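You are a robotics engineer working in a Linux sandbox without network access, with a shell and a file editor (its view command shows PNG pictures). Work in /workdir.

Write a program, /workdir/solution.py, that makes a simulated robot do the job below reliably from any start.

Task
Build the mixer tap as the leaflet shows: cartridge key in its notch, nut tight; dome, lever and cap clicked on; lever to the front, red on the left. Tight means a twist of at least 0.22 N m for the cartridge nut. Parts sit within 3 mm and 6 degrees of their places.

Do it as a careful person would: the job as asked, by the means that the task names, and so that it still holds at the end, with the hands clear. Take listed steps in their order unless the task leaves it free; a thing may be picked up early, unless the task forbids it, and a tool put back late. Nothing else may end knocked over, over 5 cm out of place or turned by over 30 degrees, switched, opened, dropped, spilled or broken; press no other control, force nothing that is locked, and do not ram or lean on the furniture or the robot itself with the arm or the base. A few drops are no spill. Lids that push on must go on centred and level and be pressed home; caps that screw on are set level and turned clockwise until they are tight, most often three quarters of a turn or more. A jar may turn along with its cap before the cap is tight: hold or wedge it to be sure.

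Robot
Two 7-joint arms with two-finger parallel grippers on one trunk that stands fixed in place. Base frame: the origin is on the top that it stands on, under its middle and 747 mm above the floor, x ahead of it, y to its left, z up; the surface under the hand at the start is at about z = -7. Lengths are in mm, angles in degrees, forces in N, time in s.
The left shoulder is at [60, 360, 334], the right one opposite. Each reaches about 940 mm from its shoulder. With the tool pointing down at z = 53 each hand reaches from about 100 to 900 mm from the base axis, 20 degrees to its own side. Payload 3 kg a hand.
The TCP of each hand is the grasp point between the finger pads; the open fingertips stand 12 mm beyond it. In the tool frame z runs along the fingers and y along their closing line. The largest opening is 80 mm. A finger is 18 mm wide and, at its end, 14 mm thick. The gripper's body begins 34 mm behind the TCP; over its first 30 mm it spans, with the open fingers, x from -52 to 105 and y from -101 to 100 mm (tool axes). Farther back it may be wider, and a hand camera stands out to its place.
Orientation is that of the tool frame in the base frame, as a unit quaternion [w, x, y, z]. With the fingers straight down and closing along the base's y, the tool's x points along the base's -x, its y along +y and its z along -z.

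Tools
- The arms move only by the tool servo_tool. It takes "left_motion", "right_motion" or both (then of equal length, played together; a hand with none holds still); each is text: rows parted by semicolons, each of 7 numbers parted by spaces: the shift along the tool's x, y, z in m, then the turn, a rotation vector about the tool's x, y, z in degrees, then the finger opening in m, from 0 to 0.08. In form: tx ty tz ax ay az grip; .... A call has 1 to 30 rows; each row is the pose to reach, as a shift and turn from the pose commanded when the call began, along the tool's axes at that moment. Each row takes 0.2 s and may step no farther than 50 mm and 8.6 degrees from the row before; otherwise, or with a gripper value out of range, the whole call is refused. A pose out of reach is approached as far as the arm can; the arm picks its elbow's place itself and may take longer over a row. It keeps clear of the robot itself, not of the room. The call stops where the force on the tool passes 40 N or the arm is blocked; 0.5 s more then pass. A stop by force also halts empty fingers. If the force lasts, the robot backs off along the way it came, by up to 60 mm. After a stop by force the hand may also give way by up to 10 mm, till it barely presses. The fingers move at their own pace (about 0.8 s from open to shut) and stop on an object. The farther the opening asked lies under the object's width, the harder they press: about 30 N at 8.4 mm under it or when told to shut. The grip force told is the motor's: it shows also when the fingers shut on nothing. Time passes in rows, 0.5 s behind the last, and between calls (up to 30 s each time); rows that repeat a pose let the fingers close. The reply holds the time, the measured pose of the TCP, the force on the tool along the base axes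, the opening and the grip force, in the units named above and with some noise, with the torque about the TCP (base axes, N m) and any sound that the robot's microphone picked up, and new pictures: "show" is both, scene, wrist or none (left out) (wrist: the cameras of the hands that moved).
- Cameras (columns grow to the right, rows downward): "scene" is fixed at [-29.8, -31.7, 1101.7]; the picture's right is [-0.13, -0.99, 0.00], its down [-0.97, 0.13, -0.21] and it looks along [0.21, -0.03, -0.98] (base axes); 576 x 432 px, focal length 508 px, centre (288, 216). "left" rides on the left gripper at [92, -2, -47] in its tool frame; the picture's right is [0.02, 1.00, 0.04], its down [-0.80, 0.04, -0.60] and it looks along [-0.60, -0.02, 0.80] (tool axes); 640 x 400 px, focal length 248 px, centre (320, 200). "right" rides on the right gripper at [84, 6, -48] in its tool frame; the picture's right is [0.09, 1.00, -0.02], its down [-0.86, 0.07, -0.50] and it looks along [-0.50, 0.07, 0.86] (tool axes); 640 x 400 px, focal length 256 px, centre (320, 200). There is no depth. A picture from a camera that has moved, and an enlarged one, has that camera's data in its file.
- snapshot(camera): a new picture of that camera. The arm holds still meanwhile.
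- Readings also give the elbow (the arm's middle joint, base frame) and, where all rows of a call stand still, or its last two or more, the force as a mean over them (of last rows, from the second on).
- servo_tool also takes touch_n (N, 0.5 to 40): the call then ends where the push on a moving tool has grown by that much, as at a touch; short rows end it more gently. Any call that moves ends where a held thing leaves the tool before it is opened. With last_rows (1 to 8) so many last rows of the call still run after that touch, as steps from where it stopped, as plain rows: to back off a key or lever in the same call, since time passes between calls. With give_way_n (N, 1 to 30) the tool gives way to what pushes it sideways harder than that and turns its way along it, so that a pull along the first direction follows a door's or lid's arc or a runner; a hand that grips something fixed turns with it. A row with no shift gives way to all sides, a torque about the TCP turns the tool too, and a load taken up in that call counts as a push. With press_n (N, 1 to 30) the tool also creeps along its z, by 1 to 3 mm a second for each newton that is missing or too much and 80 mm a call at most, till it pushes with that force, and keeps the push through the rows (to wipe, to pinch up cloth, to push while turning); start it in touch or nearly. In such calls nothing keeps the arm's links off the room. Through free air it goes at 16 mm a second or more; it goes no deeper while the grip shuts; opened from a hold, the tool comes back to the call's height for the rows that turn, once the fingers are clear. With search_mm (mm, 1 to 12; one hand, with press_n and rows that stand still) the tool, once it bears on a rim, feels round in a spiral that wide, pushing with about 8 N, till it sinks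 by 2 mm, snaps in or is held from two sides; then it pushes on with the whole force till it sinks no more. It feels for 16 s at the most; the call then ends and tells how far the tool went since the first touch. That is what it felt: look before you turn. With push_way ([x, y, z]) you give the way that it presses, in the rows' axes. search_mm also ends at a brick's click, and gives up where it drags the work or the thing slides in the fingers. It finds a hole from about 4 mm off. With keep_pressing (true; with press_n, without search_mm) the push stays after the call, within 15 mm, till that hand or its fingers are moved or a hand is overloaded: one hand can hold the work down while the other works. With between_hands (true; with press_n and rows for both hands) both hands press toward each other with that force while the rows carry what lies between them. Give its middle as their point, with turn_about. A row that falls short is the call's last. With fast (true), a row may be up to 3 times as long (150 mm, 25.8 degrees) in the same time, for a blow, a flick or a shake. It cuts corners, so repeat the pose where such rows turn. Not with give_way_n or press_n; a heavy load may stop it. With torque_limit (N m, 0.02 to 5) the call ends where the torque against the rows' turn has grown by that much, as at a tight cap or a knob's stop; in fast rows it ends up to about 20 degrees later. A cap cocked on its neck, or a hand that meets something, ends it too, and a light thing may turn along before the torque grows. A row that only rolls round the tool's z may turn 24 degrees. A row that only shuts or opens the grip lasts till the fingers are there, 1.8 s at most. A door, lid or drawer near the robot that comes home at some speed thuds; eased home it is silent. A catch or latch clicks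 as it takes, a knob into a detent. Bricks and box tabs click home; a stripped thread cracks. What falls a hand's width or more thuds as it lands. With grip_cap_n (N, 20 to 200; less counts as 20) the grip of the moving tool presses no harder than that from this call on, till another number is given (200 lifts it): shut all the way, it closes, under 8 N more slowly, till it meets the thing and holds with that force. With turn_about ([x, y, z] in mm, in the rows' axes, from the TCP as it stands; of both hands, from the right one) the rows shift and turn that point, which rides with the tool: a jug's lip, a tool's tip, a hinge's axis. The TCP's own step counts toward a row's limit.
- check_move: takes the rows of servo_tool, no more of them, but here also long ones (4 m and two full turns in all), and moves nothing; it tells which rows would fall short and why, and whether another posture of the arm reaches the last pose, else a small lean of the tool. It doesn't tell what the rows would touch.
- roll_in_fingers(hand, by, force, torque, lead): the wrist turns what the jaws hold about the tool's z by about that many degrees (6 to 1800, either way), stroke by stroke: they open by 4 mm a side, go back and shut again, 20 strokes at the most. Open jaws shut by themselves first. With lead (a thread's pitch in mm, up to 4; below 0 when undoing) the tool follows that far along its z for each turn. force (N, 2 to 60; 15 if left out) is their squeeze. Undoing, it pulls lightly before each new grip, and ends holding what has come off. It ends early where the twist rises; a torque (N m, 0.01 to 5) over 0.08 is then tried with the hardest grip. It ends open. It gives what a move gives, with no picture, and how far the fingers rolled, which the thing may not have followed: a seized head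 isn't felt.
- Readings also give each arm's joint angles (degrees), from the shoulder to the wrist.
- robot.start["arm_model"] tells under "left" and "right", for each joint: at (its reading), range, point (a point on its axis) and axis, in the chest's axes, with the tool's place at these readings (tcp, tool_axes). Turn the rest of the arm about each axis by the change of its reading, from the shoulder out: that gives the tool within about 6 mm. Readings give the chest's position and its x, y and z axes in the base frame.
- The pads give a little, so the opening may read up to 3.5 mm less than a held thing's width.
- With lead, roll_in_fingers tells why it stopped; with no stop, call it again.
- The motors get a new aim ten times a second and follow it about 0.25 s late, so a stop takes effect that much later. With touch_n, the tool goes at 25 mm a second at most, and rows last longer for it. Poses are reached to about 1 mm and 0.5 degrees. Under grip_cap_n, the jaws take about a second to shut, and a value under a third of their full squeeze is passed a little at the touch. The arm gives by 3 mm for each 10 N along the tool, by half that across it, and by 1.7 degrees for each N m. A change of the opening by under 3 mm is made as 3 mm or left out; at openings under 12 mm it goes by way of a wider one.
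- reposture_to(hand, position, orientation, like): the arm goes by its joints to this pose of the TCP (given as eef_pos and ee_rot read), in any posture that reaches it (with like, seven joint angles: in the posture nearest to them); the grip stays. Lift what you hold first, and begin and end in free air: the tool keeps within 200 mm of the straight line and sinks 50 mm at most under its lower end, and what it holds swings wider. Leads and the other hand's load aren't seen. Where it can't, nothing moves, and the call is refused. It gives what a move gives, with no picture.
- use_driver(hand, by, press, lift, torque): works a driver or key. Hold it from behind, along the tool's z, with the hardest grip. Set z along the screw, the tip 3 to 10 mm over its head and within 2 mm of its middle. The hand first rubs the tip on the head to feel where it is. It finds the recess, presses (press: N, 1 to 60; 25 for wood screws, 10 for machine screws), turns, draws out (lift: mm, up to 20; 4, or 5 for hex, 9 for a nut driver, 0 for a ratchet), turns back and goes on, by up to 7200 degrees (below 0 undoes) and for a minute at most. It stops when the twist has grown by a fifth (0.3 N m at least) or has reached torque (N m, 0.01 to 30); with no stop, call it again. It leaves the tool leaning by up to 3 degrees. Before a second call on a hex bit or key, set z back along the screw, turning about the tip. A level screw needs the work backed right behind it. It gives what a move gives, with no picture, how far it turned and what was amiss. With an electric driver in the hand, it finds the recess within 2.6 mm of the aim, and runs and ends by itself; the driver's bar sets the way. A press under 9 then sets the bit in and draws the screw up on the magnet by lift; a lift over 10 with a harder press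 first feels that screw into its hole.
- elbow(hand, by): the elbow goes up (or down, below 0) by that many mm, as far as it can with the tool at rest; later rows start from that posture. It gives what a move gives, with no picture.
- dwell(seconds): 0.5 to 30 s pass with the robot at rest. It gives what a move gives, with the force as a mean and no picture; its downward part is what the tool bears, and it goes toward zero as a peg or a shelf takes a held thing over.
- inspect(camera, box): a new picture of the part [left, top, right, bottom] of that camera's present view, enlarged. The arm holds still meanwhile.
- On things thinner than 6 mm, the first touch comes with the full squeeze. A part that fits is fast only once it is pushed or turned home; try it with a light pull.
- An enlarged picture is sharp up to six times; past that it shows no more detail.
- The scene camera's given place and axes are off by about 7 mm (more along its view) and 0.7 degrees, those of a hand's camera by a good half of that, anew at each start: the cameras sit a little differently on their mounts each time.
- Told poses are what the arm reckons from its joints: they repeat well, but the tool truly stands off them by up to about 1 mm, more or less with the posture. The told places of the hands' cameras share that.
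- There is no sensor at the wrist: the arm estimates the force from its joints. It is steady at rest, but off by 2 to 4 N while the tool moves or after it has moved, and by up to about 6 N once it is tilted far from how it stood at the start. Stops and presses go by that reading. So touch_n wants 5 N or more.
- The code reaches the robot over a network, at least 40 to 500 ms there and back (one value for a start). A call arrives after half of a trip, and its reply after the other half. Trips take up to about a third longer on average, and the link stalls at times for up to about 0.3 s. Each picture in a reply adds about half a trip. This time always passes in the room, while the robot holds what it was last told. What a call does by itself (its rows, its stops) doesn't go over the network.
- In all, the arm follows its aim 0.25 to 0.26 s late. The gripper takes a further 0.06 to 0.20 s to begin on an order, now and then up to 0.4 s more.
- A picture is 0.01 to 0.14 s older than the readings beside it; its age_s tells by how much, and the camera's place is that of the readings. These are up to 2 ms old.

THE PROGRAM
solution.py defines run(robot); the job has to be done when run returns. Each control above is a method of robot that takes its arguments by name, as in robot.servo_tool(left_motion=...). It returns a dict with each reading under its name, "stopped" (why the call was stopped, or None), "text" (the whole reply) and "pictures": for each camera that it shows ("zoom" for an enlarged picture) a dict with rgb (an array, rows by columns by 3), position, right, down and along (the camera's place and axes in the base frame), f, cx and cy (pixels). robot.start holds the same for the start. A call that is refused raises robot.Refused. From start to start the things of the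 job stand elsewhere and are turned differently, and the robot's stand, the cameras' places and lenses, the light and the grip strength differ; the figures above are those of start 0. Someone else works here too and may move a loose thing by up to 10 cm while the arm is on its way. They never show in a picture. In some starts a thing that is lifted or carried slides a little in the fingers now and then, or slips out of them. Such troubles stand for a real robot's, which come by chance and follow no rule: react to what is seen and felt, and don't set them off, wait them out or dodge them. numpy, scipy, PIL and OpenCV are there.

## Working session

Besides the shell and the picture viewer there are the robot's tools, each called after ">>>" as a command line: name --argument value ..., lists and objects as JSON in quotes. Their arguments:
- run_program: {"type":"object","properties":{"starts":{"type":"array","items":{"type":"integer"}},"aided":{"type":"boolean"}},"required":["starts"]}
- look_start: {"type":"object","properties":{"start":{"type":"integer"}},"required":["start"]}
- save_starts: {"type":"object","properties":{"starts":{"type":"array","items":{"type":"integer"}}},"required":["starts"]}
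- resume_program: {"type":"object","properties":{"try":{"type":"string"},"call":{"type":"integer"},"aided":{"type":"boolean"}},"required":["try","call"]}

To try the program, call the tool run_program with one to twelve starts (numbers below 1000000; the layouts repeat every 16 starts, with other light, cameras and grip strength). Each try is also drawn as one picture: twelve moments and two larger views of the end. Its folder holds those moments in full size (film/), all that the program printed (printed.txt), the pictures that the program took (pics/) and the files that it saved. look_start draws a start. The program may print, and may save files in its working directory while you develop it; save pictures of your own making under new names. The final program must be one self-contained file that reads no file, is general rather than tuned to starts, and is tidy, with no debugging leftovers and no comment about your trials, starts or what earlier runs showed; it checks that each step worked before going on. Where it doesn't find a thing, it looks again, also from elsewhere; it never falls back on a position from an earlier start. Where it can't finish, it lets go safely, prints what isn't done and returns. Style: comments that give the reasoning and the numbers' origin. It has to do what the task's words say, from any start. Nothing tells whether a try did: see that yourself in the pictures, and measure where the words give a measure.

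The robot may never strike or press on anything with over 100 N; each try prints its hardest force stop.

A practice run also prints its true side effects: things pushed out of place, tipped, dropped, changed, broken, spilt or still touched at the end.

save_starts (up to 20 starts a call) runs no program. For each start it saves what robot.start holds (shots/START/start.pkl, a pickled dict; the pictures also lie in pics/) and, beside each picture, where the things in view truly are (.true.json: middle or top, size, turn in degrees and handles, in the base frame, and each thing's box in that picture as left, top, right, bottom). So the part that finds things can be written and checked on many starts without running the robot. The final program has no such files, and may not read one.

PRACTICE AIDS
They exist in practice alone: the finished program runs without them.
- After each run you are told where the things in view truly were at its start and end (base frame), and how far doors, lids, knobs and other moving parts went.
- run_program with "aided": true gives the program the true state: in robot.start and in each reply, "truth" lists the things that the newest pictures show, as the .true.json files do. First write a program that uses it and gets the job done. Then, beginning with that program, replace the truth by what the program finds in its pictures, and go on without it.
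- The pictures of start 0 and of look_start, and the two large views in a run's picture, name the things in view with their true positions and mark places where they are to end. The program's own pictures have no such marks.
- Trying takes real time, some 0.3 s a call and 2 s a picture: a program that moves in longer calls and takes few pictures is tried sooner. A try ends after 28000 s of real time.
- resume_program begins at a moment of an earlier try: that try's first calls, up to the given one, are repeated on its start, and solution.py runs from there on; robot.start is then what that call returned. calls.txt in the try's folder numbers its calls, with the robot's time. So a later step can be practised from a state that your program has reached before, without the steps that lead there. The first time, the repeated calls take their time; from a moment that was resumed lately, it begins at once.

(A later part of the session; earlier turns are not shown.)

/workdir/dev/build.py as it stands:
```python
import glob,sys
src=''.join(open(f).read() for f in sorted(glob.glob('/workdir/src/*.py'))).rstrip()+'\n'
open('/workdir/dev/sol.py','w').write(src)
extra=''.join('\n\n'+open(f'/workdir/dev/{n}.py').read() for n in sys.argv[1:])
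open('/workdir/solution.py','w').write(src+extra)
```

```bash
cd /workdir && cat src/7_job.py
```

```text
# --------------------------------------------------------------------------------------------
# The job
# --------------------------------------------------------------------------------------------

@dataclass
class Step:
    """One of the leaflet's steps. Heights are those of the part's origin over the body's rim;
    they follow from the shapes, stacked as the leaflet shows."""
    kind: str
    name: str
    tips: float   # where the fingertips go, from the part's origin
    width: float  # the part's width there
    entry: float  # the height at which its close fit begins
    seat: float   # the height at which it is home
    short: float  # how far over the seat it comes to rest on its thread or catch
    slack: float  # from how far over the seat it can safely be pressed or screwed home
    push: float   # the force with which it is slid on; seals and close fits drag by up to 12 N
    span: float   # the opening at which the fingertips can press on its top
    facing: float = None  # where its x points, counted from the tap's back; None if it is round
    clicks: bool = False
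    frame: np.ndarray = None  # for a grip other than the usual: what stands in for the origin

    @property
    def by_limb(self):
        return self.frame is not None and self.frame[0, 3] > 0


# The fingertips stay 1.2 mm over a ring's lower face, lest they catch its stand as well. The
# spout's and the lever's overhang needs the whole length of the pads.
STEPS = [
    Step('ring', 'lower glide ring', -5.0, 51.4, 6.2, -53.5, 0.0, 55, 18, 44),
    Step('spout', 'spout', -22.0, 51.3, 35.5, -17.8, 0.0, 30, 18, 44, facing=180),
    Step('ring', 'upper glide ring', -5.0, 51.4, 6.2, -11.4, 0.0, 12, 18, 44),
    Step('cartridge', 'cartridge', 1.5, 22.8, 33.8, 3.0, 0.0, 4, 22, 0, facing=0),
    Step('nut', 'cartridge nut', -14.0, 46.6, 19.8, 7.1, 4.9, 8, 10, 27),
    Step('stop', 'heat stop ring', -6.6, 32.6, 23.6, 14.7, 0.0, 6, 18, 25),
    Step('dome', 'dome', -19.5, 53.2, 34.4, 16.6, 1.5, 4.5, 10, 28, clicks=True),
    Step('lever', 'lever', -22.0, 45.4, 60.1, 45.8, 1.5, 4.5, 10, 16, facing=180, clicks=True),
    Step('cap', 'red and blue cap', -7.5, 17.6, 58.8, 53.2, 1.5, 4, 10, 0, facing=90, clicks=True),
]
# Where their hubs are hemmed in, the spout can be moved by its tube and the lever by its handle.
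SPARE_GRIPS = dict(spout=dict(frame=shift(48), tips=-23.0, width=20.9),
                   lever=dict(frame=shift(44), tips=-13.0, width=22.7))
# Grips on parts that lie on their side or upside down. They leave room for the other hand.
SIDE_GRIPS = dict(
    spout=dict(frame=shift(80, 0, 3) @ turn(y=-24) @ turn(90), tips=-12.0, width=20.9),
    cartridge=dict(frame=shift(z=-22) @ turn(y=90) @ turn(90), tips=-12.0, width=34.6),
    lever=dict(frame=shift(62, 0, -0.7) @ turn(y=-10) @ turn(90), tips=-9.5, width=6.4),
    cap=dict(frame=shift(z=-17) @ turn(y=90) @ turn(90)))
FOOT_GRIPS = {kind: dict(frame=shift(z=-shape.height)) for kind, shape in SHAPES.items()}
FOOT_GRIPS['cap']['tips'] = -5.5
MEETING = (380, 0, 330)  # where a part changes hands: over the tap and short of the leaflet

PLAY = 9.0    # how much wider than a part the fingers open
HOVER = 60.0  # how far over its grip a part is looked at
GIVE = 0.45   # mm for each N by which the aim has to lie beyond what the tool pushes on
CLOSE = 1.8   # a part this near to a height has got there: arm and pictures err by under 1 mm
CLICK = 32.0  # catches take up to 25 N, and the force reading may be some 4 N off


@dataclass
class Plan(Way):
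    step: Step
    thing: Thing
    grip: np.ndarray  # the hand's pose in the part's frame
    goal: np.ndarray  # the part's pose on the tap; None if the grip only serves to move it

    @property
    def passable(self):
        """Whether the hand leans away from where the other one would take a fallen part."""
        return self.thing.roll != 0 and self.grip[:3, 2] @ unit(self.step.frame[:3, 3]) < -0.25


class Job(Bench):
    def __init__(self, robot):
        super().__init__(robot)
        self.troubles = (Trouble, robot.Refused)
        self.to_do = list(STEPS)
        self.held = None    # the plan for the part in hand
        self.fast = False   # whether the last part on the tap has clicked or come tight
        self.stale = False  # whether the last survey may no longer hold

    def build(self):
        self.persist(self.prepare)
        while self.to_do:
            chore = dict(spout=self.make_room, stop=self.centre_spout).get(self.to_do[0].kind)
            if chore:
                try:
                    self.persist(chore, tries=3)
                except self.troubles as trouble:
                    print(f'Going on, though {trouble}')
            self.persist(self.fit, self.to_do[0])
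            self.to_do.pop(0)

    def persist(self, action, *arguments, tries=8):
        for tries_left in reversed(range(tries)):
            try:
                return action(*arguments)
            except self.troubles as trouble:
                self.stale = True
                self.unlucky += [self.chosen] if self.chosen else []
                self.free_hands()
                if not tries_left:
                    raise
                print(f'Trying again: {trouble}')

    def prepare(self):
        self.rims = {}
        self.go_aloft()
        for arm in self.arms:
            arm.calibrate()
        views = self.overviews()
        self.survey(views, [])
        for arm in self.arms:
            self.measure_tap(arm)
        self.survey(views, [step.kind for step in STEPS])  # now that the kit's scale is known
        self.stale = False

    def find(self, step):
        """The loose parts that would do for a step."""
        wanted = [other.kind for other in self.to_do]
        # Unless both rings are seen, one may be on the tap already, hidden from the camera.
        needed = wanted.count(step.kind) if self.pending else 1
        for _ in LOOKOUTS:
            if self.stale or [thing.kind for thing in self.loose].count(step.kind) < needed:
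                self.go_aloft()
                self.survey(self.overviews(), wanted, step.kind)
                self.stale = False
        things = [thing for thing in self.loose if thing.kind == step.kind]
        if len(things) < needed:
            raise Trouble(f'the {step.name} is not in sight')
        return things

    def make_room(self):
        """Moves parts away that would be hard to get at under the spout and the lever."""
        def cost(also):
            try:
                return self.easiest(self.plans(step, thing, also), step.name).cost
            except Trouble:
                return np.inf

        for count, step in enumerate(self.to_do):
            for thing in self.find(step):
                then = cost([self.seated(other) for other in self.to_do[:count]])
                if then > 40 and then >= cost([]) + 20:
                    self.take(step, [thing])
                    self.set_down()

    def fit(self, step):
        """One try at a step, from wherever the last try has left it."""
        on_tap = self.pending and self.gauge(step)
        if not on_tap or self.askew(step):
            self.take(step, [self.pending] if on_tap else self.find(step))
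            for _ in range(4):
                if self.held.goal is None:
                    self.take(step, [self.set_down()])
            self.put()
            on_tap = self.gauge(step)
        for efforts in range(4):
            if not on_tap or self.askew(step):
                raise Trouble(f'the {step.name} does not sit on the tap as it should')
            if self.is_home(step, efforts):
                self.fitted[-1] = self.seated(step)
                return
            self.fast = self.screw(step) if step.kind == 'nut' else self.press(step)
            on_tap = self.gauge(step)
        raise Trouble(f'the {step.name} does not go home')

    @property
    def pending(self):
        """The part of the present step, once it has been let go over the tap."""
        return self.fitted[-1] if len(self.fitted) + len(self.to_do) > len(STEPS) else None

    def seated(self, step):
        """A step's part in its seat. The tap's back is square to the long side of its base; the
        cartridge goes by the notch itself."""
        back = heading((self.body if step.kind == 'cartridge' else self.base).pose[:3, 0])
        position = raised(self.body.pose, self.scale * step.seat)[:3, 3]
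        return Thing(self.model(step.kind), posed(position, back + (step.facing or 0)))

    # ---- Choosing a grip

    def over(self, step):
        """How far over its seat a part hangs well clear of the tap."""
        seated = self.seated(step)
        return self.top() + 18 + seated.model.height - seated.pose[2, 3]

    def short(self, step, grip):
        """How far over its seat a part is let go. The palm has to stay off the body's rim."""
        palm = apply(grip, [(x, 0, -34) for x in (-22, 22)])[:, 2].min()
        return max(4 - palm - self.scale * step.seat, step.short)

    def grips_for(self, step, thing, fingers, fine=False):
        """Sets of grips that differ by their yaw alone, each with its cost. The hand may tilt
        about the closing line, and beside an obstacle it may use just one half of its pads."""
        frame = np.eye(4) if step.frame is None else placed(step.frame, self.scale * step.frame[:3, 3])
        if thing.roll and lean(thing.pose @ frame) > 90:
            frame = frame @ turn(180)
        if step.by_limb or abs(thing.roll) == 90:
            yaws = (0, 180)
        elif step.kind == 'spout':  # at these the pads' grooves hold it against its overhang
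            yaws = range(0, 360, 45)
        else:  # among these are the ones at which the fingers pass close along the tap's base
            along = heading((inverse(thing.pose @ frame) @ self.base.pose)[:3, 0])
            yaws = along + np.arange(0, 360, 5 if fine else 15)
        spots = [(0, 0, 0), (4, 0, 9), (-4, 0, 9)] + fine * [(8, 0, 7), (-8, 0, 7)]
        for tilt, spot in itertools.product(range(-30, 61, 5 if fine else 10), spots):
            tilted = DOWN @ turn(y=tilt) @ inverse(shift(*spot))
            height = self.scale * step.tips - apply(tilted, fingers)[:, 2].min()
            yield (abs(tilt) + 5 * (tilt != 0) + 6 * abs(spot[0]),
                   {yaw: frame @ shift(z=height) @ turn(z=yaw) @ tilted for yaw in yaws})

    def plans(self, step, thing, also=(), fine=False):
        """The ways to take a part, and to fit it with the same grip where that can be done.
        The fine search is for a part that is hemmed in, and only serves to get it out."""
        if thing.roll:
            step = replace(step, **(FOOT_GRIPS if thing.roll == 180 else SIDE_GRIPS)[step.kind])
        fingers, usual = finger_points(self.scale * step.width + PLAY), step.frame is None
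        core = replace(thing, model=self.model(step.kind, round_only=True))
        at_part = (self.terrain([], [thing], [core, *also]) if step.by_limb
                   else self.terrain([thing], [], also))
        at_tap = self.terrain([self.body, *self.fitted, *also], [thing], also)
        goal, over = self.seated(step).pose, self.over(step)
        face = shift(*thing.core[:2, 3], thing.top()) if thing.roll else thing.pose
        rim = apply(face, around(thing.model.radius, 0, 8))
        for arm, (toll, grips) in itertools.product(self.arms, self.grips_for(step, thing, fingers, fine)):
            ends = {yaw: raised(goal @ grip, self.short(step, grip)) for yaw, grip in grips.items()
                    if lean(grip @ DOWN) < 35 and usual and not fine}
            end_costs = {yaw: effort(arm, end, fingers, at_tap, over) for yaw, end in ends.items()}
            twists = {yaw: arm.twist(end) for yaw, end in ends.items()}
            for yaw, grip in grips.items():
                start = thing.pose @ grip
                poses, twist = [raised(start, z) for z in (HOVER, 0, 110)], arm.twist(start)
                cost = effort(arm, start, fingers, at_tap if thing in self.fitted else at_part, 110)
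                if cost == np.inf:
                    continue
                cost += 60 * at_part.hides((poses[0] @ arm.mount)[:3, 3], rim).mean()
                cost += toll + 0.02 * (gap(arm.pose, start) + abs(twist - arm.twist(arm.pose)))
                plan = Plan(cost, arm, poses, step, thing, grip, None)
                yield plan if plan.passable else replace(plan, cost=cost + 60)
                blind = step.kind == 'cartridge' and abs(wrap(yaw)) < 70  # its neck hides the key
                if ends and not blind:
                    end = min(grips if step.facing is None else [yaw],
                              key=lambda other: end_costs[other] + 0.01 * abs(twists[other] - twist))
                    yield Plan(cost + end_costs[end], arm, [*poses, raised(ends[end], over), ends[end]],
                               step, thing, grip, goal @ turn(z=end - yaw))
        if step.kind in SPARE_GRIPS and usual:
            for plan in self.plans(replace(step, **SPARE_GRIPS[step.kind]), thing, also, fine):
                yield replace(plan, cost=plan.cost + 40)

    def choose(self, step, things, reluctance=0):
        """The easiest plan. Those for which a hand has to move first cost that much more."""
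        def search(fine):
            plans = [plan for thing in things for plan in self.plans(step, thing, fine=fine)]
            for plan in plans:
                plan.cost += 0 if plan.begun else reluctance
            return self.easiest(plans, step.name)

        with contextlib.suppress(Trouble):
            return search(fine=False)
        return search(fine=True)

    # ---- Taking a part, and setting it down

    def approach(self, step, things):
        """Brings a hand over a part and measures it. The closer look may call for another
        grip, and then for another look."""
        self.freshen()
        plan = self.choose(step, things)
        for reluctance in (10, 40, 200, 200):
            arm, thing = plan.arm, plan.thing
            arm.opening = WIDE
            self.travel(arm, plan.poses[0])
            if not self.locate(arm.look(*thing.ball(20 if step.kind in self.suspect else 8)), thing):
                self.mistaken.append(thing)
                raise Trouble(f'the {step.name} is not where it was seen')
            plan = self.choose(step, [thing], reluctance)
            if plan.begun:
                return plan
        raise Trouble(f'no steady way to take the {step.name}')

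    def take(self, step, things):
        plan = self.approach(step, things)
        arm, thing, start = plan.arm, plan.thing, plan.poses[1]
        up = (np.eye(4) if thing.roll else thing.pose)[:3, 2]
        self.suspect.add(step.kind)
        self.close_in(plan, min(thing.top() + TIP + 7 - start[2, 3], HOVER - 5) * up)
        arm.move(shift(*20 * up) @ arm.pose, pace=4)  # off its stand
        if not self.grips(plan):
            arm.go(start, pace=3, touch_n=6)
< truncated lines 291-391 >
...self.grips(plan) and arm.pose[2, 3] < self.top() + TIP
            for _ in range(3):
                if self.held and arm.width > 3 and not holds_tap:
                    with contextlib.suppress(*self.troubles):
                        self.set_down()
            if self.held and self.grips(plan):  # rather than drop it, it is lowered where it is
                arm.push(raised(arm.aim, self.table + TIP - arm.aim[2, 3]), 8, pace=4)
            if self.held:  # what was lost over the tap may well have fallen into place
                self.let_go(self.fitted if at_tap else [])
        for arm in self.arms:
            if arm.pose[2, 3] < (self.top() if self.body else 0) + 15:
                arm.set_opening(max(arm.opening, arm.width + PLAY * (arm.opening == 0)))
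                arm.go(raised(arm.aim, 45), pace=8)
            if arm.flipped:
                arm.untangle()

    # ---- Turning a fallen part the right way up

    def hand_over(self, step):
        """Holds a part that had fallen over with its top toward the other hand, which takes it."""
        def cost(pose):  # leaning inward by a right angle takes some 80 degrees off the twist
            hand, other = pose @ given.grip, swing @ placed(pose, 0) @ coming
            return (100 * giver.sign * pose[1, 2] + 40 * giver.strain(hand) ** 4
                    + upside_down * abs(giver.twist(hand) - 40)
                    + 3 * max(232 - taker.posture(shift(*MEETING) @ other)[0], 0))

        given, giver, upside_down = self.held, self.held.arm, self.held.thing.roll == 180
        taker = next(arm for arm in self.arms if arm is not giver)
        swing = turn(-90 * giver.sign * upside_down)
        coming = shift(z=140) @ turn(y=-20 * given.step.by_limb) @ DOWN
        hanging = min(turned(given.thing.pose, 60), key=lambda pose: lean(pose @ given.grip @ DOWN))
        lifted = min((placed(turn(z=yaw) @ hanging, MEETING) for yaw in range(0, 360, 5)), key=cost)
        shown = placed(swing @ lifted, MEETING)
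        facing = posed(MEETING, heading(shown[:3, 2]) - 90 * taker.sign)
        homes = {taker: facing @ shift(y=260 * taker.sign) @ DOWN, giver: lifted @ given.grip}
        for arm in (giver, taker):
            self.travel(arm, homes[arm])
        try:
            giver.move(shown @ given.grip)
            taker.opening = WIDE
            taker.move(facing @ turn(-90 * taker.sign) @ shift(z=140) @ DOWN, pace=10)
            self.take_over(step, taker)
        finally:
            empty = giver if self.held.arm is taker else taker
            empty.set_opening(empty.opening or empty.width + PLAY)
            ways_out = {giver: giver.aim @ shift(z=-70),
                        taker: shift(*(200 - gap(taker.aim, shown)) * shown[:3, 2]) @ taker.aim}
            for arm in (empty, self.held.arm):
                arm.go(ways_out[arm], pace=10)
            for arm, home in homes.items():
                arm.go(home, pace=15)

    def take_over(self, step, arm):
        """Takes the part that the other hand holds out."""
        def measure(pivots, margin):
            view = arm.look(*thing.ball(margin, core=True))
            guesses = [giver.pose @ turn(y=pivot) @ inverse(given.grip) for pivot in pivots]
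            thing.pose, share = match([view], thing.model, guesses, (7, 7, 7), [5] * 6, 1.4, 8)
            if share < 0.4:  # the other hand's fingers hide some of it
                raise Trouble(f'the {step.name} does not show in the {giver.side} hand')
            given.grip = inverse(thing.pose) @ giver.pose

        def room(points, grip):
            way_in = np.vstack([apply(raised(grip, z), points) for z in range(0, 121, 15)])
            return min(in_the_way.query(way_in, distance_upper_bound=25)[0].min(), 25)

        given, giver = self.held, self.held.arm
        thing = Thing(self.model(step.kind), giver.pose @ inverse(given.grip))
        measure(range(-60, 61, 4), 40)
        theirs = np.vstack([giver.hand, finger_points(giver.width), finger_points(giver.width + PLAY)])
        in_the_way = cKDTree(np.vstack([apply(given.grip @ shift(z=-z), theirs) for z in (0, 30, 60)]
                                       + [thing.model.hull[len(thing.model.rims):]]))
        fingers, plans = finger_points(self.scale * step.width + PLAY), []
        for toll, grips in self.grips_for(step, thing, fingers):
            for grip in grips.values():
                roll = abs(rotation_vector(inverse(arm.aim) @ thing.pose @ grip)[2])
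                stretch, _ = arm.posture(thing.pose @ shift(z=140) @ grip)
                if toll < 26 and roll < 135 and stretch > 218 and (clear := room(arm.hand, grip)) > 8:
                    cost = toll + 0.05 * roll - 2 * clear - 3 * min(room(fingers, grip), 8)
                    plans.append(Plan(cost, arm, [], step, thing, grip, None))
        if not plans:
            raise Trouble(f'the hands have no room to pass the {step.name} on')
        plan = min(plans, key=lambda plan: plan.cost)
        arm.move(thing.pose @ shift(z=140) @ plan.grip, pace=10)
        arm.move(thing.pose @ shift(z=HOVER) @ plan.grip, pace=5, touch_n=8)
        measure([0], 12)
        self.close_in(plan, 40 * thing.pose[:3, 2])
        giver.load = []
        self.hold(plan)

    # ---- Fitting it

    def over_seat(self, height):
        """The hand's pose when the part that it holds is that far over its seat."""
        plan = self.held
        return self.trued(plan.arm, raised(plan.goal @ plan.grip, height))

    def put(self):
        """Carries the held part over the tap, starts it gently, and slides it on. It is never
        forced: where it sticks, it is lifted and measured again."""
        plan, step, arm = self.held, self.held.step, self.held.arm
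        if plan.goal is None:
            raise Trouble(f'no grip on the {step.name} serves to fit it')
        over, started = self.over(step), self.scale * (step.entry - step.seat) - 4
        self.travel(arm, self.over_seat(over))
        for more in (0, 4, 8):
            for _ in range(3):
                if self.check_hold(plan) < 2.5:
                    break
                arm.move(self.over_seat(over), pace=5, touch_n=8)
            arm.move(self.over_seat(over - 10), pace=4, touch_n=8)
            short = self.short(step, plan.grip)
            if self.lower(started, 10 + more) and self.lower(short, step.push + more, short == step.short):
                self.let_go(self.fitted)
                return
            arm.move(self.over_seat(over), pace=3)
        raise Trouble(f'the {step.name} does not go on')

    def lower(self, height, force, bearing=True):
        """Lowers the held part to a height over its seat, and bears on it there. Where it
        catches on an edge it is jiggled, a little wider each time. Returns whether it got there."""
        plan, arm = self.held, self.held.arm
        goal, caught, sizes = self.over_seat(height), np.inf, []
        while True:
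            arm.push(raised(goal, -GIVE * force * bearing), force)
            if not self.grips(plan):
                raise Trouble(f'the {plan.step.name} slipped')
            left = arm.pose[2, 3] - goal[2, 3]
            if left < caught - 2.5:  # this is another edge
                caught, sizes = left, [0.8, 1.4, 2.0]
            if left < CLOSE or not sizes:
                return left < CLOSE
            self.jiggle(sizes.pop(0))

    def jiggle(self, size):
        """Circles the held part and turns it to and fro, under a push of 6 N."""
        arm = self.held.arm
        axis, poses = (arm.aim @ inverse(self.held.grip))[:3, 3], []
        for angle in np.linspace(0, 4 * np.pi, 25):
            radius = size * min(angle, 4 * np.pi - angle, 2) / 2
            poses.append(shift(*axis + (radius * np.cos(angle), radius * np.sin(angle), -6 * GIVE))
                         @ turn(z=4 * size * np.sin(angle / 2)) @ shift(*-axis) @ arm.aim)
        arm.servo(poses)

    # ---- Getting it home

    def over_tap(self, z, opening, yaw=None):
        """Brings a hand upright over the tap, turned about as asked, from where it can go down
        to z. Returns its arm, and its pose down there."""
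        self.freshen()
        terrain, fingers = self.terrain([self.body, *self.fitted]), finger_points(opening)
        lift, ways = self.top() + 30 - z, []
        for arm, more in itertools.product(self.arms, range(-180, 180, 15)):
            upright = turn(z=more + (hand_yaw(arm.pose) if yaw is None else yaw)) @ DOWN
            pose = self.trued(arm, placed(upright, (*self.body.pose[:2, 3], z)))
            cost = effort(arm, pose, fingers, terrain, lift) + 0.05 * abs(more)
            ways.append(Way(cost + 0.02 * gap(arm.pose, pose), arm, [raised(pose, lift), pose]))
        way = self.easiest(ways, 'tap')
        way.arm.opening = opening
        self.travel(way.arm, way.poses[0])
        return way.arm, way.poses[1]

    def gauge(self, step):
        """Measures the pending part on the tap. Returns whether it was seen there."""
        seated, others = self.seated(step), [self.body, *self.fitted[:-1]]
        core = self.model(step.kind, screens=others, round_only=True)
        highest = max(other.top() for other in others) + core.height + 5 - seated.pose[2, 3]
        fits, yaw = [], None
        for margin in (14, 25):
            arm, _ = self.over_tap(self.top() + 30, WIDE, yaw)
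            view, yaw = arm.look(*seated.ball(margin, core=True)), hand_yaw(arm.pose) + 80
            view.moved(arm.pose @ inverse(self.trued(arm, arm.pose)))
            near = [raised(seated.pose, z) for z in (0, 4, 8)]
            fits.append((*match([view], core, near, (0.8, 0.8, 2.4), (0.5, 0.5, 3, 2, 2, 0)), view))
            if fits[-1][1] < 0.6:
                far = [raised(seated.pose, z) @ turn(x, y) for z in np.arange(0, highest, 8)
                       for x in range(-21, 22, 7) for y in range(-21, 22, 7)]
                fits.append((*match([view], core, far, (6, 6, 4), (4, 4, 4, 5, 5, 0), 1.5, 8), view))
            if fits[-1][1] > 0.6:
                break
        pose, share, view = max(fits, key=lambda fit: fit[1])
        if share < SEEN or pose[2, 3] < seated.pose[2, 3] - 3.5:  # that is the part below it
            return False
        if step.kind in ('lever', 'cap'):  # the cartridge only goes down with its key in the notch
            model = self.model(step.kind, screens=others)
            right, best = (best_turn([view], model, turned(pose, span)) for span in (20, 180))
            pose = best[0] if best[1] > right[1] + 0.15 else right[0]  # a near tie tells nothing
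            pose, _ = refine([view], model, pose, (0.5, 0.5, 1, 1, 1, 20))
        self.pending.pose = pose
        return True

    def excess(self, step):
        """How far over its seat the pending part was seen."""
        return self.pending.pose[2, 3] - self.seated(step).pose[2, 3]

    def askew(self, step):
        """Whether the pending part has to come off again."""
        pose, seat = self.pending.pose, self.seated(step).pose
        if self.fast or (step.kind == 'ring' and self.excess(step) < step.slack):
            return False
        turned = abs(wrap(heading(pose[:3, 0]) - heading(seat[:3, 0])))
        return (self.excess(step) > step.slack or gap(pose, seat) > 3 or lean(pose) > 8
                or (step.facing is not None and turned > (4 if step.kind == 'cap' else 8)))

    def is_home(self, step, efforts):
        excess = self.excess(step)
        if self.fast or step.kind == 'nut':
            return self.fast and excess < 3
        if step.clicks:  # a click that wasn't heard has to be seen, after a second press
            return excess < CLOSE and efforts > 1
        if step is STEPS[0]:  # the spout pushes this ring on
            return excess < 25
        return excess < (3 if efforts > 1 else CLOSE)

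    def press(self, step):
        """Presses on the pending part with the fingertips. Returns whether it clicked."""
        pose, force = self.pending.pose, CLICK if step.clicks else step.push + 4
        yaw = heading(pose[:3, 2]) + 90 if lean(pose) > 4 else None  # a finger on the higher side
        arm, touch = self.over_tap(self.pending.top(step.span) + TIP, self.scale * step.span, yaw)
        over, palm = arm.aim, touch[2, 3] + 30 - self.body.pose[2, 3]
        arm.clicked = False
        arm.go(raised(touch, 4), pace=4, touch_n=8)
        arm.push(raised(touch, -min(self.excess(step) + GIVE * force + 1, palm)), force)
        arm.move(over, pace=12)
        return arm.clicked

    def screw(self, step):
        """Screws the nut down. Returns whether it held against 0.4 N m, twice running: that is
        well over the 0.22 asked for, yet under what the pads can pass on."""
        z = self.pending.pose[2, 3] + self.scale * step.tips + TIP
        arm, grip = self.over_tap(z, self.scale * step.width + PLAY)
        arm.move(grip, pace=5, touch_n=10)
        if self.fast:  # tight though not down, so it is cocked on its thread
            arm.roll(-400, lead=-1.5)
        tight = False
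        for _ in range(6):  # the thread has about four turns of 1.5 mm
            tight = arm.roll(600, lead=1.5, torque=0.4) and arm.reply['fingers rolled'] < 20
            if tight:
                break
        arm.move(raised(arm.aim, self.top() + 30 - arm.aim[2, 3]), pace=12)
        return tight

    def centre_spout(self):
        """The nut may drag the spout round by a few degrees. Fingers that shut on the place
        where its tube belongs swing it back."""
        spout, step = self.fitted[1], replace(STEPS[1], frame=shift(72), tips=-12.0, width=20.9)
        terrain, fingers, ways = self.terrain(without=[spout]), finger_points(WIDE), []
        for arm, (toll, grips) in itertools.product(self.arms, self.grips_for(step, spout, fingers)):
            for grip in grips.values():
                pose = self.trued(arm, spout.pose @ grip)
                cost = toll + effort(arm, pose, fingers, terrain, HOVER) + 0.02 * gap(arm.pose, pose)
                ways.append(Plan(cost, arm, [raised(pose, HOVER), pose], step, spout, grip, None))
        plan = self.easiest(ways, 'spout')
        arm, (over, pose) = plan.arm, plan.poses
        arm.opening = WIDE
        self.travel(arm, over)
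        arm.move(pose, pace=5, touch_n=8)
        arm.set_opening(45)
        for opening in range(41, 12, -4):  # by small steps, so as not to fling it
            arm.set_opening(opening)
        if not self.grips(plan):
            raise Trouble('the spout does not point to the front')
        arm.set_opening(WIDE)
        arm.move(over, pace=12)


def run(robot):
    job = Job(robot)
    try:
        job.build()
        print('The tap is built.')
    except job.troubles as trouble:
        print(f'Giving up: {trouble}')
        print('Not done:', ', '.join(step.name for step in job.to_do))
    for arm in job.arms:
        with contextlib.suppress(*job.troubles):
            job.park(arm)
```

```bash
cd /workdir && cp -r src bak/src_056 && python3 dev/build.py rec guard && cat dev/rec.py dev/guard.py dev/sum.sh dev/l.sh
```

```text
import pickle,os,sys
np.set_printoptions(suppress=True,precision=2,linewidth=200)
def log(*a):
    with open('log.txt','a') as f: print(*a,file=f)
def P(p): return '[%.1f %.1f %.1f|y%.1f l%.1f]'%(*p[:3,3],heading(p[:3,0]) if p[2,2]>0 else wrap(hand_yaw(p)),min(lean(p),180-lean(p)))
_n=[0];_view_of=Arm.view_of
def view_of(self,picture,rgb=None,factor=1):
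    v=_view_of(self,picture,rgb,factor);_n[0]+=1;v.n=_n[0];os.makedirs('v',exist_ok=True)
    raw=np.clip(picture['rgb'] if rgb is None else rgb,0,255).astype(np.uint8)
    who=sys._getframe(2).f_code.co_name
    pickle.dump((dict(rgb=raw,focal=v.focal,centre=v.centre+.5,camera=v.camera,tool=v.tool,opening=v.opening),self.palette and vars(self.palette)),open(f'v/{v.n:03d}_{self.side}_{who}.pkl','wb'))
    log('   view',v.n,who);return v
Arm.view_of=view_of
class Spy:
    def __init__(s,r): s.r=r;s.start=r.start;s.Refused=r.Refused;s.n=0
    def __getattr__(s,name):
        def call(**k):
            s.n+=1;r=getattr(s.r,name)(**k)
            if name not in('inspect','snapshot'):
                side=k.get('hand') or ('left' if 'left_motion' in k else 'right');rows=k.get(side+'_motion','').count(';')+1
                extra=' | '.join(l for l in r['text'].split('\n') if l and 'joints allow' not in l and not l.startswith(('left_','right_','chest','time')))
                st=''
                if side+'_eef_pos' in r: st='%s w%.1f F%s T%s q%s'%(r[side+'_eef_pos'],r[side+'_gripper_width'],np.round(r[side+'_wrist_force']).astype(int).tolist(),np.round(r[side+'_wrist_torque'],2).tolist(),np.round(r[side+'_joint angles']).astype(int).tolist())
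                log(' #%d'%s.n,name.replace('servo_tool','s'),side[0],rows,{a:b for a,b in k.items() if 'motion' not in a} or '',st.replace(', ',','),extra[:400])
            return r
        return call

def dump(job,name):
    T=lambda t:t and (t.kind,t.pose,t.roll)
    st={k:vars(job)[k] for k in('table','scale','ground','fast','stale')}
    arms=[{k:(vars(v) if k=='palette' else v) for k,v in vars(a).items() if k not in('robot','reply')} for a in job.arms]
    pickle.dump((st,arms,[job.rims.get(a) for a in job.arms],[T(t) for t in job.loose],[T(t) for t in job.fitted],T(job.body),T(job.base),job.arms[0].robot.n),open(f'state_{name}.pkl','wb'))
    log('STATE',name,'call',job.arms[0].robot.n)
def undump(robot,run,name):
    import glob
    st,arms,rims,loose,fitted,body,base,n=pickle.load(open(glob.glob(f'/workdir/runs/{run}*/state_{name}.pkl')[0],'rb'))
    job=Job.__new__(Job);vars(job).update(st,arms=[],mistaken=[],sought=[],suspect=set(),lookouts=itertools.cycle(LOOKOUTS[1:]+LOOKOUTS[:1]),held=None,refused=[],unlucky=[],chosen=None,to_do=STEPS[len(fitted):])
    if robot: robot=Spy(robot);robot.n=n;job.troubles=(Trouble,robot.Refused);r=robot.dwell(seconds=.5)
    for d in arms:
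        a=Arm.__new__(Arm);vars(a).update(d);a.robot=robot;a.load=[];a.hand=hand_points(a.mount);a.clicked=False;a.palette=Palette.__new__(Palette);vars(a.palette).update(d['palette']);job.arms.append(a)
        if robot:
            a.read(r)
            if apart(a.aim,a.pose)>2.5: a.forget_aim()
    T=lambda t:Thing(job.model(t[0]),t[1])
    job.rims=dict(zip(job.arms,rims));job.loose=[T(t) for t in loose];job.fitted=[T(t) for t in fitted];job.body=T(body);job.base=T(base);return job
def wrapm(cls,name):
    old=getattr(cls,name)
    def deco(f): setattr(cls,name,lambda self,*a,**k:f(lambda:old(self,*a,**k),self,*a,**k))
    return deco
_match=match;_sh=[]
def match(*a,**k):
    r=_match(*a,**k);_sh.append(round(float(r[1]),2));_sh[:-6]=[];_fit[0]=r[0];return r
_fit=[None]
@wrapm(Bench,'survey')
def _(f,s,v,w,a=None):
    f()
    for t in s.loose: log('  FIND',t.kind,P(t.pose),t.roll or '')
@wrapm(Arm,'servo')
def _(f,s,*a,**k): r=f();log('      err',(s.pose-s.aim)[:3,3],rotation_vector(s.pose@inverse(s.aim)));return r
@wrapm(Bench,'measure_tap')
def _(f,s,a): f();log('TAP %.3f'%s.scale,s.rims[a].ravel(),P(s.body.pose),'back %.1f'%heading(s.base.pose[:3,0]),_sh[-1])
@wrapm(Bench,'locate')
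def _(f,s,v,t): _sh.clear();p=t.pose;r=f();log('LOCATE',t.kind,'v%d'%v.n,P(p),'->',P(t.pose),max(_sh,default=0),r or 'LOST');return r
@wrapm(Bench,'easiest')
def _(f,s,w,what):
    n=len(s.refused)
    try: return f()
    finally:
        if len(s.refused)>n: log('REFUSED',what,len(s.refused)-n)
@wrapm(Job,'approach')
def _(f,s,st,th): p=f();log('PLAN',p.arm.side,round(p.cost),P(p.thing.pose@p.grip),'rel',P(p.grip),'ASIDE' if p.goal is None else '');return p
@wrapm(Job,'check_hold')
def _(f,s,p):
    g=p.grip
    try: return f()
    finally: d=inverse(p.arm.pose)@_fit[0]@g;log('HOLD',p.step.kind,'v%d'%_n[0],d[:3,3].round(1),rotation_vector(d).round(1),_sh[-1],'w',p.arm.width)
def H(s): p=s.held;return 'H %.1f'%(((p.arm.pose@inverse(p.grip))[2,3]-s.body.pose[2,3])/s.scale)
@wrapm(Job,'lower')
def _(f,s,h,*a): r=f();p=s.held;log('LOWER',p.step.kind,r,(p.arm.pose-s.over_seat(h))[:3,3].round(1),H(s),'CLICK' if p.arm.clicked else '');return r
@wrapm(Job,'jiggle')
def _(f,s,size): p=s.held;log('JIGGLE',p.step.kind,size,H(s),(p.arm.pose-s.over_seat(0))[:2,3]);f()
@wrapm(Job,'gauge')
def _(f,s,st):
    _sh.clear();r=f();p=s.pending.pose;t=s.seated(st);log('GAUGE',t.kind,'v%d'%_n[0],r and '%s l%.1f y%.1f'%((p-t.pose)[:3,3].round(1),lean(p),wrap(heading(p[:3,0])-heading(t.pose[:3,0]))),*_sh);return r
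for _name in ('press','screw'):
    @wrapm(Job,_name)
    def _(f,s,a,_name=_name): r=f();log(_name.upper(),r);return r
@wrapm(Job,'set_down')
def _(f,s): t=f();log('SETDOWN',t.kind,P(t.pose));return t
@wrapm(Job,'fit')
def _(f,s,step):
    k=9-len(s.to_do)
    if not os.path.exists(f'state_{k}.pkl'): dump(s,k)
    f()
@wrapm(Job,'make_room')
def _(f,s):
    if not os.path.exists('state_r.pkl'): dump(s,'r')
    f()
@wrapm(Job,'free_hands')
def _(f,s): log('TROUBLE',str(sys.exc_info()[1])[:200]);f()
_lying=lying;_ml=match_lying;_mls=[]
def match_lying(v,m,roll,*a): r=_ml(v,m,roll,*a);_mls.append('%d:%.2f'%(roll,r[1]));return r
def lying(views,kind,scale,spot):
    r=_lying(views,kind,scale,spot);log('LYING',kind,[v.n for v in views],np.round(spot[:2]),*_mls);_mls.clear();return r
@wrapm(Job,'close_in')
def _(f,s,p,o):
    if s.held: log('OVER',p.arm.side,round(p.cost),'rel',P(p.grip),'giver',P(s.held.grip),_sh[-2:])
    f()
_Job_init=Job.__init__
Job.__init__=lambda s,robot:_Job_init(s,Spy(robot))

_print=print
def print(*a,**k):
    if 'file' in k or not str(a[0]).startswith('Trying'): _print(*a,**k)
@wrapm(Job,'centre_spout')
def _(f,s): f();log('CENTRED',s.chosen.arm.side,round(s.chosen.cost))
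_run=run
def run(robot):
    import traceback
    try: _run(robot)
    except Exception as e:
        open('crash.txt','w').write(traceback.format_exc());print('CRASH',repr(e)[:200],traceback.extract_tb(e.__traceback__)[-1].lineno)
#!/bin/bash
for f in /workdir/runs/$1_start*/log.txt; do echo "== $(basename $(dirname $f))"; grep -v "^ \|^LOWER\|^STATE\|^TAP" $f | grep -B${B:-1} "^TROUBLE" | grep -v "^--" | cut -c1-${W:-125} | head -n ${N:-12}; done
#!/bin/bash
# usage: l.sh RUN [grep -v pattern]
cat /workdir/runs/$1/log.txt | grep -v "^      err" | grep -v -E "${2:-XXXX}" | sed -E "s/; the commanded pose now.*got//; s/ .(left|right) hand.: the force on the tool changed by as much as was asked/ TOUCH/" | cut -c1-${W:-210}
```

>>> run_program --starts '[172,173]'

```text
start 172: the program ran to its end; ended at 888 s after 564 calls; force stops 0; side effects: none; picture: runs/056_start172/film.png
truly, at the start (base frame, mm): glide ring middle [115.0, 211.0, 16.0], turned -103.0 degrees; swivel spout middle [418.0, 136.0, 17.0], turned 33.0 degrees; glide ring middle [109.0, 140.0, 16.0], turned -85.0 degrees; mixer cartridge middle [286.0, -213.0, 25.0], turned -70.0 degrees; heat stop ring middle [99.0, 72.0, 17.0], turned -95.0 degrees; cartridge nut middle [442.0, -260.0, 4.0], turned -63.0 degrees; dome cover middle [132.0, -229.0, 8.0], turned -61.0 degrees; mixer lever middle [190.0, -55.0, 11.0], turned 84.0 degrees; red and blue index cap middle [263.0, -173.0, 1.0], turned 65.0 degrees; leaflet middle [610.0, 64.0, 128.0], turned -86.0 degrees; pipe clips carton middle [683.0, -500.0, 28.0], turned -29.0 degrees; tap grease carton middle [592.0, 554.0, 15.0], turned -72.0 degrees
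truly, at the end (base frame, mm): glide ring middle [322.0, 22.0, 73.0], turned -129.0 degrees; swivel spout middle [271.0, 19.0, 64.0], turned -87.0 degrees; glide ring middle [322.0, 22.0, 33.0], turned -112.0 degrees; mixer cartridge middle [324.0, 22.0, 87.0], turned -84.0 degrees; heat stop ring middle [322.0, 21.0, 97.0], turned -122.0 degrees; cartridge nut middle [322.0, 22.0, 84.0], turned -7.0 degrees; dome cover middle [322.0, 22.0, 89.0], turned -76.0 degrees; mixer lever middle [291.0, 20.0, 120.0], turned -87.0 degrees; red and blue index cap middle [322.0, 22.0, 130.0], turned -87.0 degrees
The tap is built.

start 173: the program ran to its end; ended at 1609 s after 1119 calls; force stops 0; side effects: none; picture: runs/056_start173/film.png
truly, at the start (base frame, mm): glide ring middle [247.0, 386.0, 14.0], turned 84.0 degrees; swivel spout middle [339.0, 334.0, 31.0], turned 178.0 degrees; glide ring middle [258.0, 313.0, 14.0], turned 103.0 degrees; mixer cartridge middle [352.0, -22.0, 24.0], turned 125.0 degrees; heat stop ring middle [268.0, 242.0, 15.0], turned -178.0 degrees; cartridge nut middle [243.0, 80.0, 2.0], turned -33.0 degrees; dome cover middle [269.0, -45.0, 7.0], turned 103.0 degrees; mixer lever middle [341.0, -252.0, 9.0], turned -129.0 degrees; red and blue index cap middle [180.0, -130.0, -1.0], turned -117.0 degrees; leaflet middle [533.0, 120.0, 126.0], turned -100.0 degrees; tap grease carton middle [652.0, 616.0, 14.0], turned -74.0 degrees; tap parts board middle [302.0, 320.0, 9.0], turned -82.0 degrees
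truly, at the end (base frame, mm): glide ring middle [323.0, 95.0, 32.0], turned 41.0 degrees; swivel spout middle [271.0, 97.0, 64.0], turned -92.0 degrees; glide ring middle [323.0, 95.0, 73.0], turned 71.0 degrees; mixer cartridge middle [325.0, 95.0, 87.0], turned -90.0 degrees; heat stop ring middle [323.0, 95.0, 97.0], turned 165.0 degrees; dome cover middle [323.0, 95.0, 90.0], turned 113.0 degrees; mixer lever middle [292.0, 96.0, 121.0], turned -92.0 degrees; red and blue index cap middle [323.0, 95.0, 132.0], turned -91.0 degrees
Going on, though the heat stop ring is not in sight
The tap is built.
```

```bash
cd /workdir && N=30 dev/sum.sh 056; W=150 dev/l.sh 056_start173 "^ #|   view|LOWER|HOLD" | head -150
```

```text
== 056_start172
== 056_start173
PLAN right 15 [257.7 312.7 25.6|y88.0 l10.1] rel [0.0 0.0 8.2|y88.0 l10.0] 
TROUBLE the right hand was held up (stopped in row 7 (right hand): the held thing left the tool)
HOLD nut v24 [ 0.  -0.3  0.4] [ 0.  -0.1 -0. ] 0.81 w 44.7
TROUBLE something lies where the cartridge nut was to go
LYING spout [25, 26] [338. 283.] 0:0.58 0:0.42 90:0.37 90:0.31 -90:0.44 -90:0.19 180:0.55 180:0.38
TROUBLE the heat stop ring is not in sight
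LYING spout [33] [338. 284.] 0:0.53 90:0.43 -90:0.57 180:0.46
TROUBLE the heat stop ring is not in sight
LOCATE spout v43 [280.4 195.2 23.1|y77.4 l89.3] -> [280.4 195.2 23.1|y77.4 l89.3] 0 LOST
TROUBLE the spout is not where it was seen
PLAN right 0 [353.1 -21.0 40.5|y-32.0 l0.1] rel [0.0 0.0 13.4|y113.2 l0.0] 
TROUBLE the right hand was held up (stopped in row 9 (right hand): the held thing left the tool)
TAP 0.962 [323.56  95.39  86.99 323.62  95.47  86.99 323.61  95.44  86.99] [323.6 95.4 87.0|y-1.9 l0.0] back -2.0 0.85
TAP 0.962 [322.81  95.22  86.83 323.02  95.19  86.83 322.81  95.17  86.83] [322.9 95.2 86.8|y-2.2 l0.0] back -2.0 0.85
  FIND ring [258.3 312.7 19.5|y-0.0 l0.0] 
  FIND ring [247.3 385.6 18.8|y-0.0 l0.0] 
  FIND stop [268.6 242.7 17.5|y-0.0 l0.0] 
  FIND cap [180.3 -130.5 6.7|y66.0 l0.0] 
  FIND cartridge [354.3 -20.8 26.7|y-143.5 l0.0] 
  FIND nut [243.3 79.6 11.2|y-0.0 l0.0] 
  FIND lever [365.5 -272.7 20.2|y140.1 l0.0] 
  FIND spout [338.1 282.7 36.3|y86.9 l0.5] 
  FIND dome [270.0 -45.2 20.4|y9.3 l0.0] 
STATE 0 call 90
REFUSED lower glide ring 19
LOCATE ring v15 [258.3 312.7 19.5|y-0.0 l0.0] -> [257.7 312.7 17.3|y0.0 l0.2] 0.99 True
PLAN right 15 [257.7 312.7 25.6|y88.0 l10.1] rel [0.0 0.0 8.2|y88.0 l10.0] 
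TROUBLE the right hand was held up (stopped in row 7 (right hand): the held thing left the tool)
  FIND ring [247.7 386.3 19.8|y0.0 l0.0] 
  FIND cartridge [353.8 -20.7 26.7|y-144.5 l0.0] 
  FIND lever [364.7 -272.8 20.2|y139.9 l0.0] 
  FIND stop [270.0 244.2 26.3|y-0.0 l0.0] 
  FIND cap [180.4 -130.2 6.7|y62.5 l0.0] 
  FIND nut [243.4 80.0 11.2|y0.0 l0.0] 
  FIND spout [338.9 283.9 36.3|y87.4 l13.3] 
  FIND dome [270.1 -44.8 20.4|y29.9 l0.0] 
REFUSED lower glide ring 88
LOCATE ring v18 [247.7 386.3 19.8|y0.0 l0.0] -> [246.7 386.5 17.3|y-0.0 l0.4] 0.86 True
PLAN left 68 [246.8 386.5 26.4|y-2.0 l30.3] rel [0.0 0.0 9.1|y-2.0 l30.0] 
GAUGE ring v20 [ 0.2 -0.2 -0.1] l0.7 y-0.0 0.67
STATE r call 409
  FIND cap [180.0 -130.8 6.7|y66.0 l0.0] 
  FIND ring [293.0 227.2 10.4|y0.0 l0.0] 
  FIND cartridge [354.6 -21.0 26.7|y-144.1 l0.0] 
  FIND nut [243.4 79.8 11.2|y0.0 l0.0] 
  FIND lever [366.7 -273.4 20.2|y140.3 l0.0] 
  FIND spout [338.4 283.6 36.3|y88.3 l0.5] 
  FIND dome [269.9 -45.3 20.4|y5.6 l0.0] 
LOCATE nut v23 [243.4 79.8 11.2|y0.0 l0.0] -> [241.9 79.3 11.2|y0.0 l0.2] 0.88 True
PLAN right 12 [241.9 79.3 9.7|y13.0 l0.2] rel [0.0 0.0 -1.5|y13.0 l0.0] 
TROUBLE something lies where the cartridge nut was to go
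LYING spout [25] [622. 638.] 0:0.06 90:0.03 -90:0.03 180:0.03
LYING spout [25] [348. 395.] 0:0.20 90:0.27 -90:0.33 180:0.20
LYING spout [25, 26] [342. 335.] 0:0.18 0:0.06 90:0.41 90:0.06 -90:0.43 -90:0.06 180:0.20 180:0.03
LYING spout [25, 26] [ 140. -262.] 0:0.13 0:0.09 90:0.10 90:0.11 -90:0.14 -90:0.10 180:0.06 180:0.06
LYING spout [25, 26] [338. 283.] 0:0.58 0:0.42 90:0.37 90:0.31 -90:0.44 -90:0.19 180:0.55 180:0.38
  FIND ring [292.6 226.5 12.7|y0.0 l0.0] 
  FIND cap [180.3 -130.4 6.7|y66.1 l0.0] 
  FIND cartridge [354.2 -20.7 26.7|y-144.0 l0.0] 
  FIND lever [365.6 -272.6 20.2|y140.2 l0.0] 
  FIND nut [446.9 -393.2 11.2|y0.0 l0.0] 
  FIND dome [270.0 -44.9 20.4|y7.1 l0.0] 
  FIND spout [338.1 283.3 36.3|y85.6 l0.5] 
  FIND cartridge [354.1 -20.8 26.7|y-144.0 l0.0] 
  FIND ring [292.1 223.6 8.1|y0.0 l0.0] 
  FIND lever [365.0 -273.0 22.3|y140.0 l0.0] 
  FIND cap [180.6 -130.1 6.7|y68.4 l0.0] 
  FIND nut [444.9 -391.7 14.2|y0.0 l0.0] 
  FIND spout [338.6 283.8 37.6|y87.5 l0.9] 
  FIND dome [270.3 -44.9 20.4|y19.9 l0.0] 
  FIND cap [180.2 -130.6 6.7|y67.3 l0.0] 
  FIND ring [292.9 226.8 12.4|y0.0 l0.0] 
  FIND cartridge [354.4 -20.8 26.7|y-143.3 l0.0] 
  FIND lever [366.6 -273.0 20.2|y140.4 l0.0] 
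  FIND spout [338.1 283.5 36.3|y88.2 l0.5] 
  FIND nut [447.1 -393.6 11.2|y0.0 l0.0] 
  FIND dome [269.7 -45.3 20.4|y4.4 l0.0] 
  FIND ring [292.6 226.7 11.5|y-0.0 l0.0] 
  FIND cap [180.1 -130.5 6.7|y66.8 l0.0] 
  FIND cartridge [354.0 -20.8 26.7|y-143.1 l0.0] 
  FIND lever [367.0 -273.3 20.2|y140.9 l0.0] 
  FIND nut [446.6 -393.4 11.2|y-0.0 l0.0] 
  FIND spout [338.0 283.3 36.3|y87.4 l0.5] 
  FIND dome [269.8 -45.1 20.4|y2.6 l0.0] 
TROUBLE the heat stop ring is not in sight
LYING spout [33] [342. 378.] 0:0.22 90:0.44 -90:0.63 180:0.18
LYING spout [33, 34] [355. -42.] 0:0.05 0:0.10 90:0.09 90:0.09 -90:0.07 -90:0.08 180:0.05 180:0.07
LYING spout [33, 34] [350.  18.] 0:0.06 0:0.06 90:0.06 90:0.07 -90:0.06 -90:0.09 180:0.06 180:0.06
LYING spout [33, 34] [ 338. -230.] 0:0.01 0:0.01 90:0.01 90:0.08 -90:0.01 -90:0.06 180:0.01 180:0.01
LYING spout [33] [338. 284.] 0:0.53 90:0.43 -90:0.57 180:0.46
  FIND cartridge [353.9 -20.7 26.7|y-143.8 l0.0] 
  FIND nut [444.5 -391.7 14.4|y0.0 l0.0] 
  FIND ring [292.2 229.6 24.2|y0.0 l0.0] 
  FIND lever [364.8 -272.7 20.8|y140.0 l0.0] 
  FIND cap [180.6 -130.3 6.7|y62.5 l0.0] 
  FIND dome [270.3 -44.8 20.4|y25.0 l0.0] 
  FIND spout [343.6 360.9 21.9|y-92.6 l88.5] -90
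  FIND cap [180.2 -130.8 6.7|y67.7 l0.0] 
  FIND ring [292.9 227.2 10.2|y0.0 l0.0] 
  FIND cartridge [354.3 -21.0 26.7|y-144.1 l0.0] 
  FIND lever [366.0 -273.0 20.2|y140.2 l0.0] 
  FIND spout [338.1 283.4 36.3|y88.0 l0.5] 
  FIND nut [447.2 -393.5 11.2|y0.0 l0.0] 
  FIND dome [269.7 -45.3 20.4|y0.3 l0.0] 
  FIND ring [292.6 226.6 12.9|y0.0 l0.0] 
  FIND cap [180.1 -130.5 6.7|y66.8 l0.0] 
  FIND cartridge [354.1 -20.7 26.7|y-144.2 l0.0] 
  FIND lever [365.7 -272.8 20.2|y140.2 l0.0] 
  FIND nut [446.9 -393.5 11.2|y-0.0 l0.0] 
  FIND spout [338.1 283.2 36.3|y87.1 l0.5] 
  FIND dome [269.8 -44.9 20.4|y8.7 l0.0] 
  FIND ring [291.9 224.9 8.5|y-0.0 l0.0] 
  FIND cartridge [353.8 -20.7 26.7|y-144.2 l0.0] 
  FIND cap [180.9 -130.6 6.7|y64.0 l0.0] 
  FIND nut [444.6 -391.9 13.6|y0.0 l0.0] 
  FIND lever [364.8 -273.1 21.2|y140.0 l0.0] 
  FIND spout [338.6 284.7 38.1|y87.7 l7.6] 
  FIND dome [270.1 -44.9 20.4|y20.2 l0.0] 
TROUBLE the heat stop ring is not in sight
STATE 1 call 662
LYING spout [41] [350. 392.] 0:0.15 90:0.15 -90:0.25 180:0.14
LYING spout [41, 42] [ 320. -255.] 0:0.02 0:0.02 90:0.01 90:0.08 -90:0.01 -90:0.09 180:0.01 180:0.01
LYING spout [41, 42] [302. 175.] 0:0.07 0:0.21 90:0.22 90:0.31 -90:0.24 -90:0.31 180:0.06 180:0.14
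LYING spout [41, 42] [ 142. -262.] 0:0.09 0:0.08 90:0.11 90:0.10 -90:0.11 -90:0.10 180:0.05 180:0.05
  FIND ring [292.7 226.5 13.1|y0.0 l0.0] 
  FIND cap [180.7 -130.9 6.7|y64.7 l0.0] 
  FIND lever [366.9 -273.2 20.2|y140.6 l0.0] 
  FIND cartridge [354.5 -20.7 26.7|y-143.9 l0.0] 
  FIND nut [446.4 -393.1 11.2|y-0.0 l0.0] 
  FIND dome [269.4 -45.3 20.4|y1.0 l0.0] 
  FIND spout [280.4 195.2 23.1|y77.4 l89.3] -90
REFUSED spout 2
LYING spout [43] [297. 191.] 0:0.08 90:0.22 -90:0.11 180:0.06
LOCATE spout v43 [280.4 195.2 23.1|y77.4 l89.3] -> [280.4 195.2 23.1|y77.4 l89.3] 0 LOST
TROUBLE the spout is not where it was seen
LYING spout [44] [348. 395.] 0:0.20 90:0.25 -90:0.33 180:0.19
LYING spout [44] [622. 638.] 0:0.05 90:0.02 -90:0.05 180:0.02
LYING spout [44, 45] [342. 335.] 0:0.17 0:0.06 90:0.37 90:0.06 -90:0.34 -90:0.07 180:0.17 180:0.04
LYING spout [44, 45] [ 140. -262.] 0:0.12 0:0.09 90:0.10 90:0.11 -90:0.12 -90:0.09 180:0.06 180:0.06
LYING spout [44, 45] [338. 283.] 0:0.57 0:0.38 90:0.35 90:0.28 -90:0.39 -90:0.19 180:0.57 180:0.36
  FIND ring [292.7 226.4 12.7|y0.0 l0.0] 
  FIND cap [180.4 -130.6 6.7|y63.3 l0.0] 
  FIND cartridge [354.1 -20.9 26.7|y-143.5 l0.0] 
  FIND lever [366.7 -272.9 20.2|y141.1 l0.0] 
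  FIND nut [446.8 -393.5 11.2|y0.0 l0.0] 
  FIND dome [270.0 -45.2 20.4|y12.8 l0.0] 
  FIND spout [338.1 283.0 36.3|y85.9 l0.5] 
LYING spout [46] [337. 282.] 0:0.61 0:0.44 90:0.30 -90:0.34 180:0.35
LOCATE spout v46 [338.1 283.0 36.3|y85.9 l0.5] -> [337.4 281.7 36.7|y87.6 l0.3] 0.79 True
PLAN right 0 [337.4 281.7 27.6|y87.6 l0.3] rel [0.0 0.0 -9.2|y0.0 l0.0] 
GAUGE spout v48 [0.  0.3 1.3] l0.8 y0.0 0.92
STATE 2 call 776
LOCATE ring v49 [292.7 226.4 12.7|y0.0 l0.0] -> [293.4 225.0 16.9|y0.5 l24.0] 0.96 True
LOCATE ring v50 [293.4 225.0 16.9|y0.5 l24.0] -> [293.8 225.2 17.0|y2.0 l24.1] 0.93 True
PLAN left 0 [296.2 223.5 23.5|y-57.6 l24.1] rel [0.0 0.0 7.2|y-59.1 l0.0] 
GAUGE ring v52 [-0.6  0.1  0.2] l1.9 y0.0 0.78
STATE 3 call 819
LOCATE cartridge v53 [354.1 -20.9 26.7|y-143.5 l0.0] -> [353.1 -21.0 27.0|y-145.2 l0.1] 0.9 True
PLAN right 0 [353.1 -21.0 40.5|y-32.0 l0.1] rel [0.0 0.0 13.4|y113.2 l0.0] 
TROUBLE the right hand was held up (stopped in row 9 (right hand): the held thing left the tool)
LYING cartridge [54, 55] [355.  -8.] 0:0.51 0:0.48 90:0.24 90:0.30
LYING cartridge [54, 55] [198.  60.] 0:0.07 0:0.00 90:0.14 90:0.00
```

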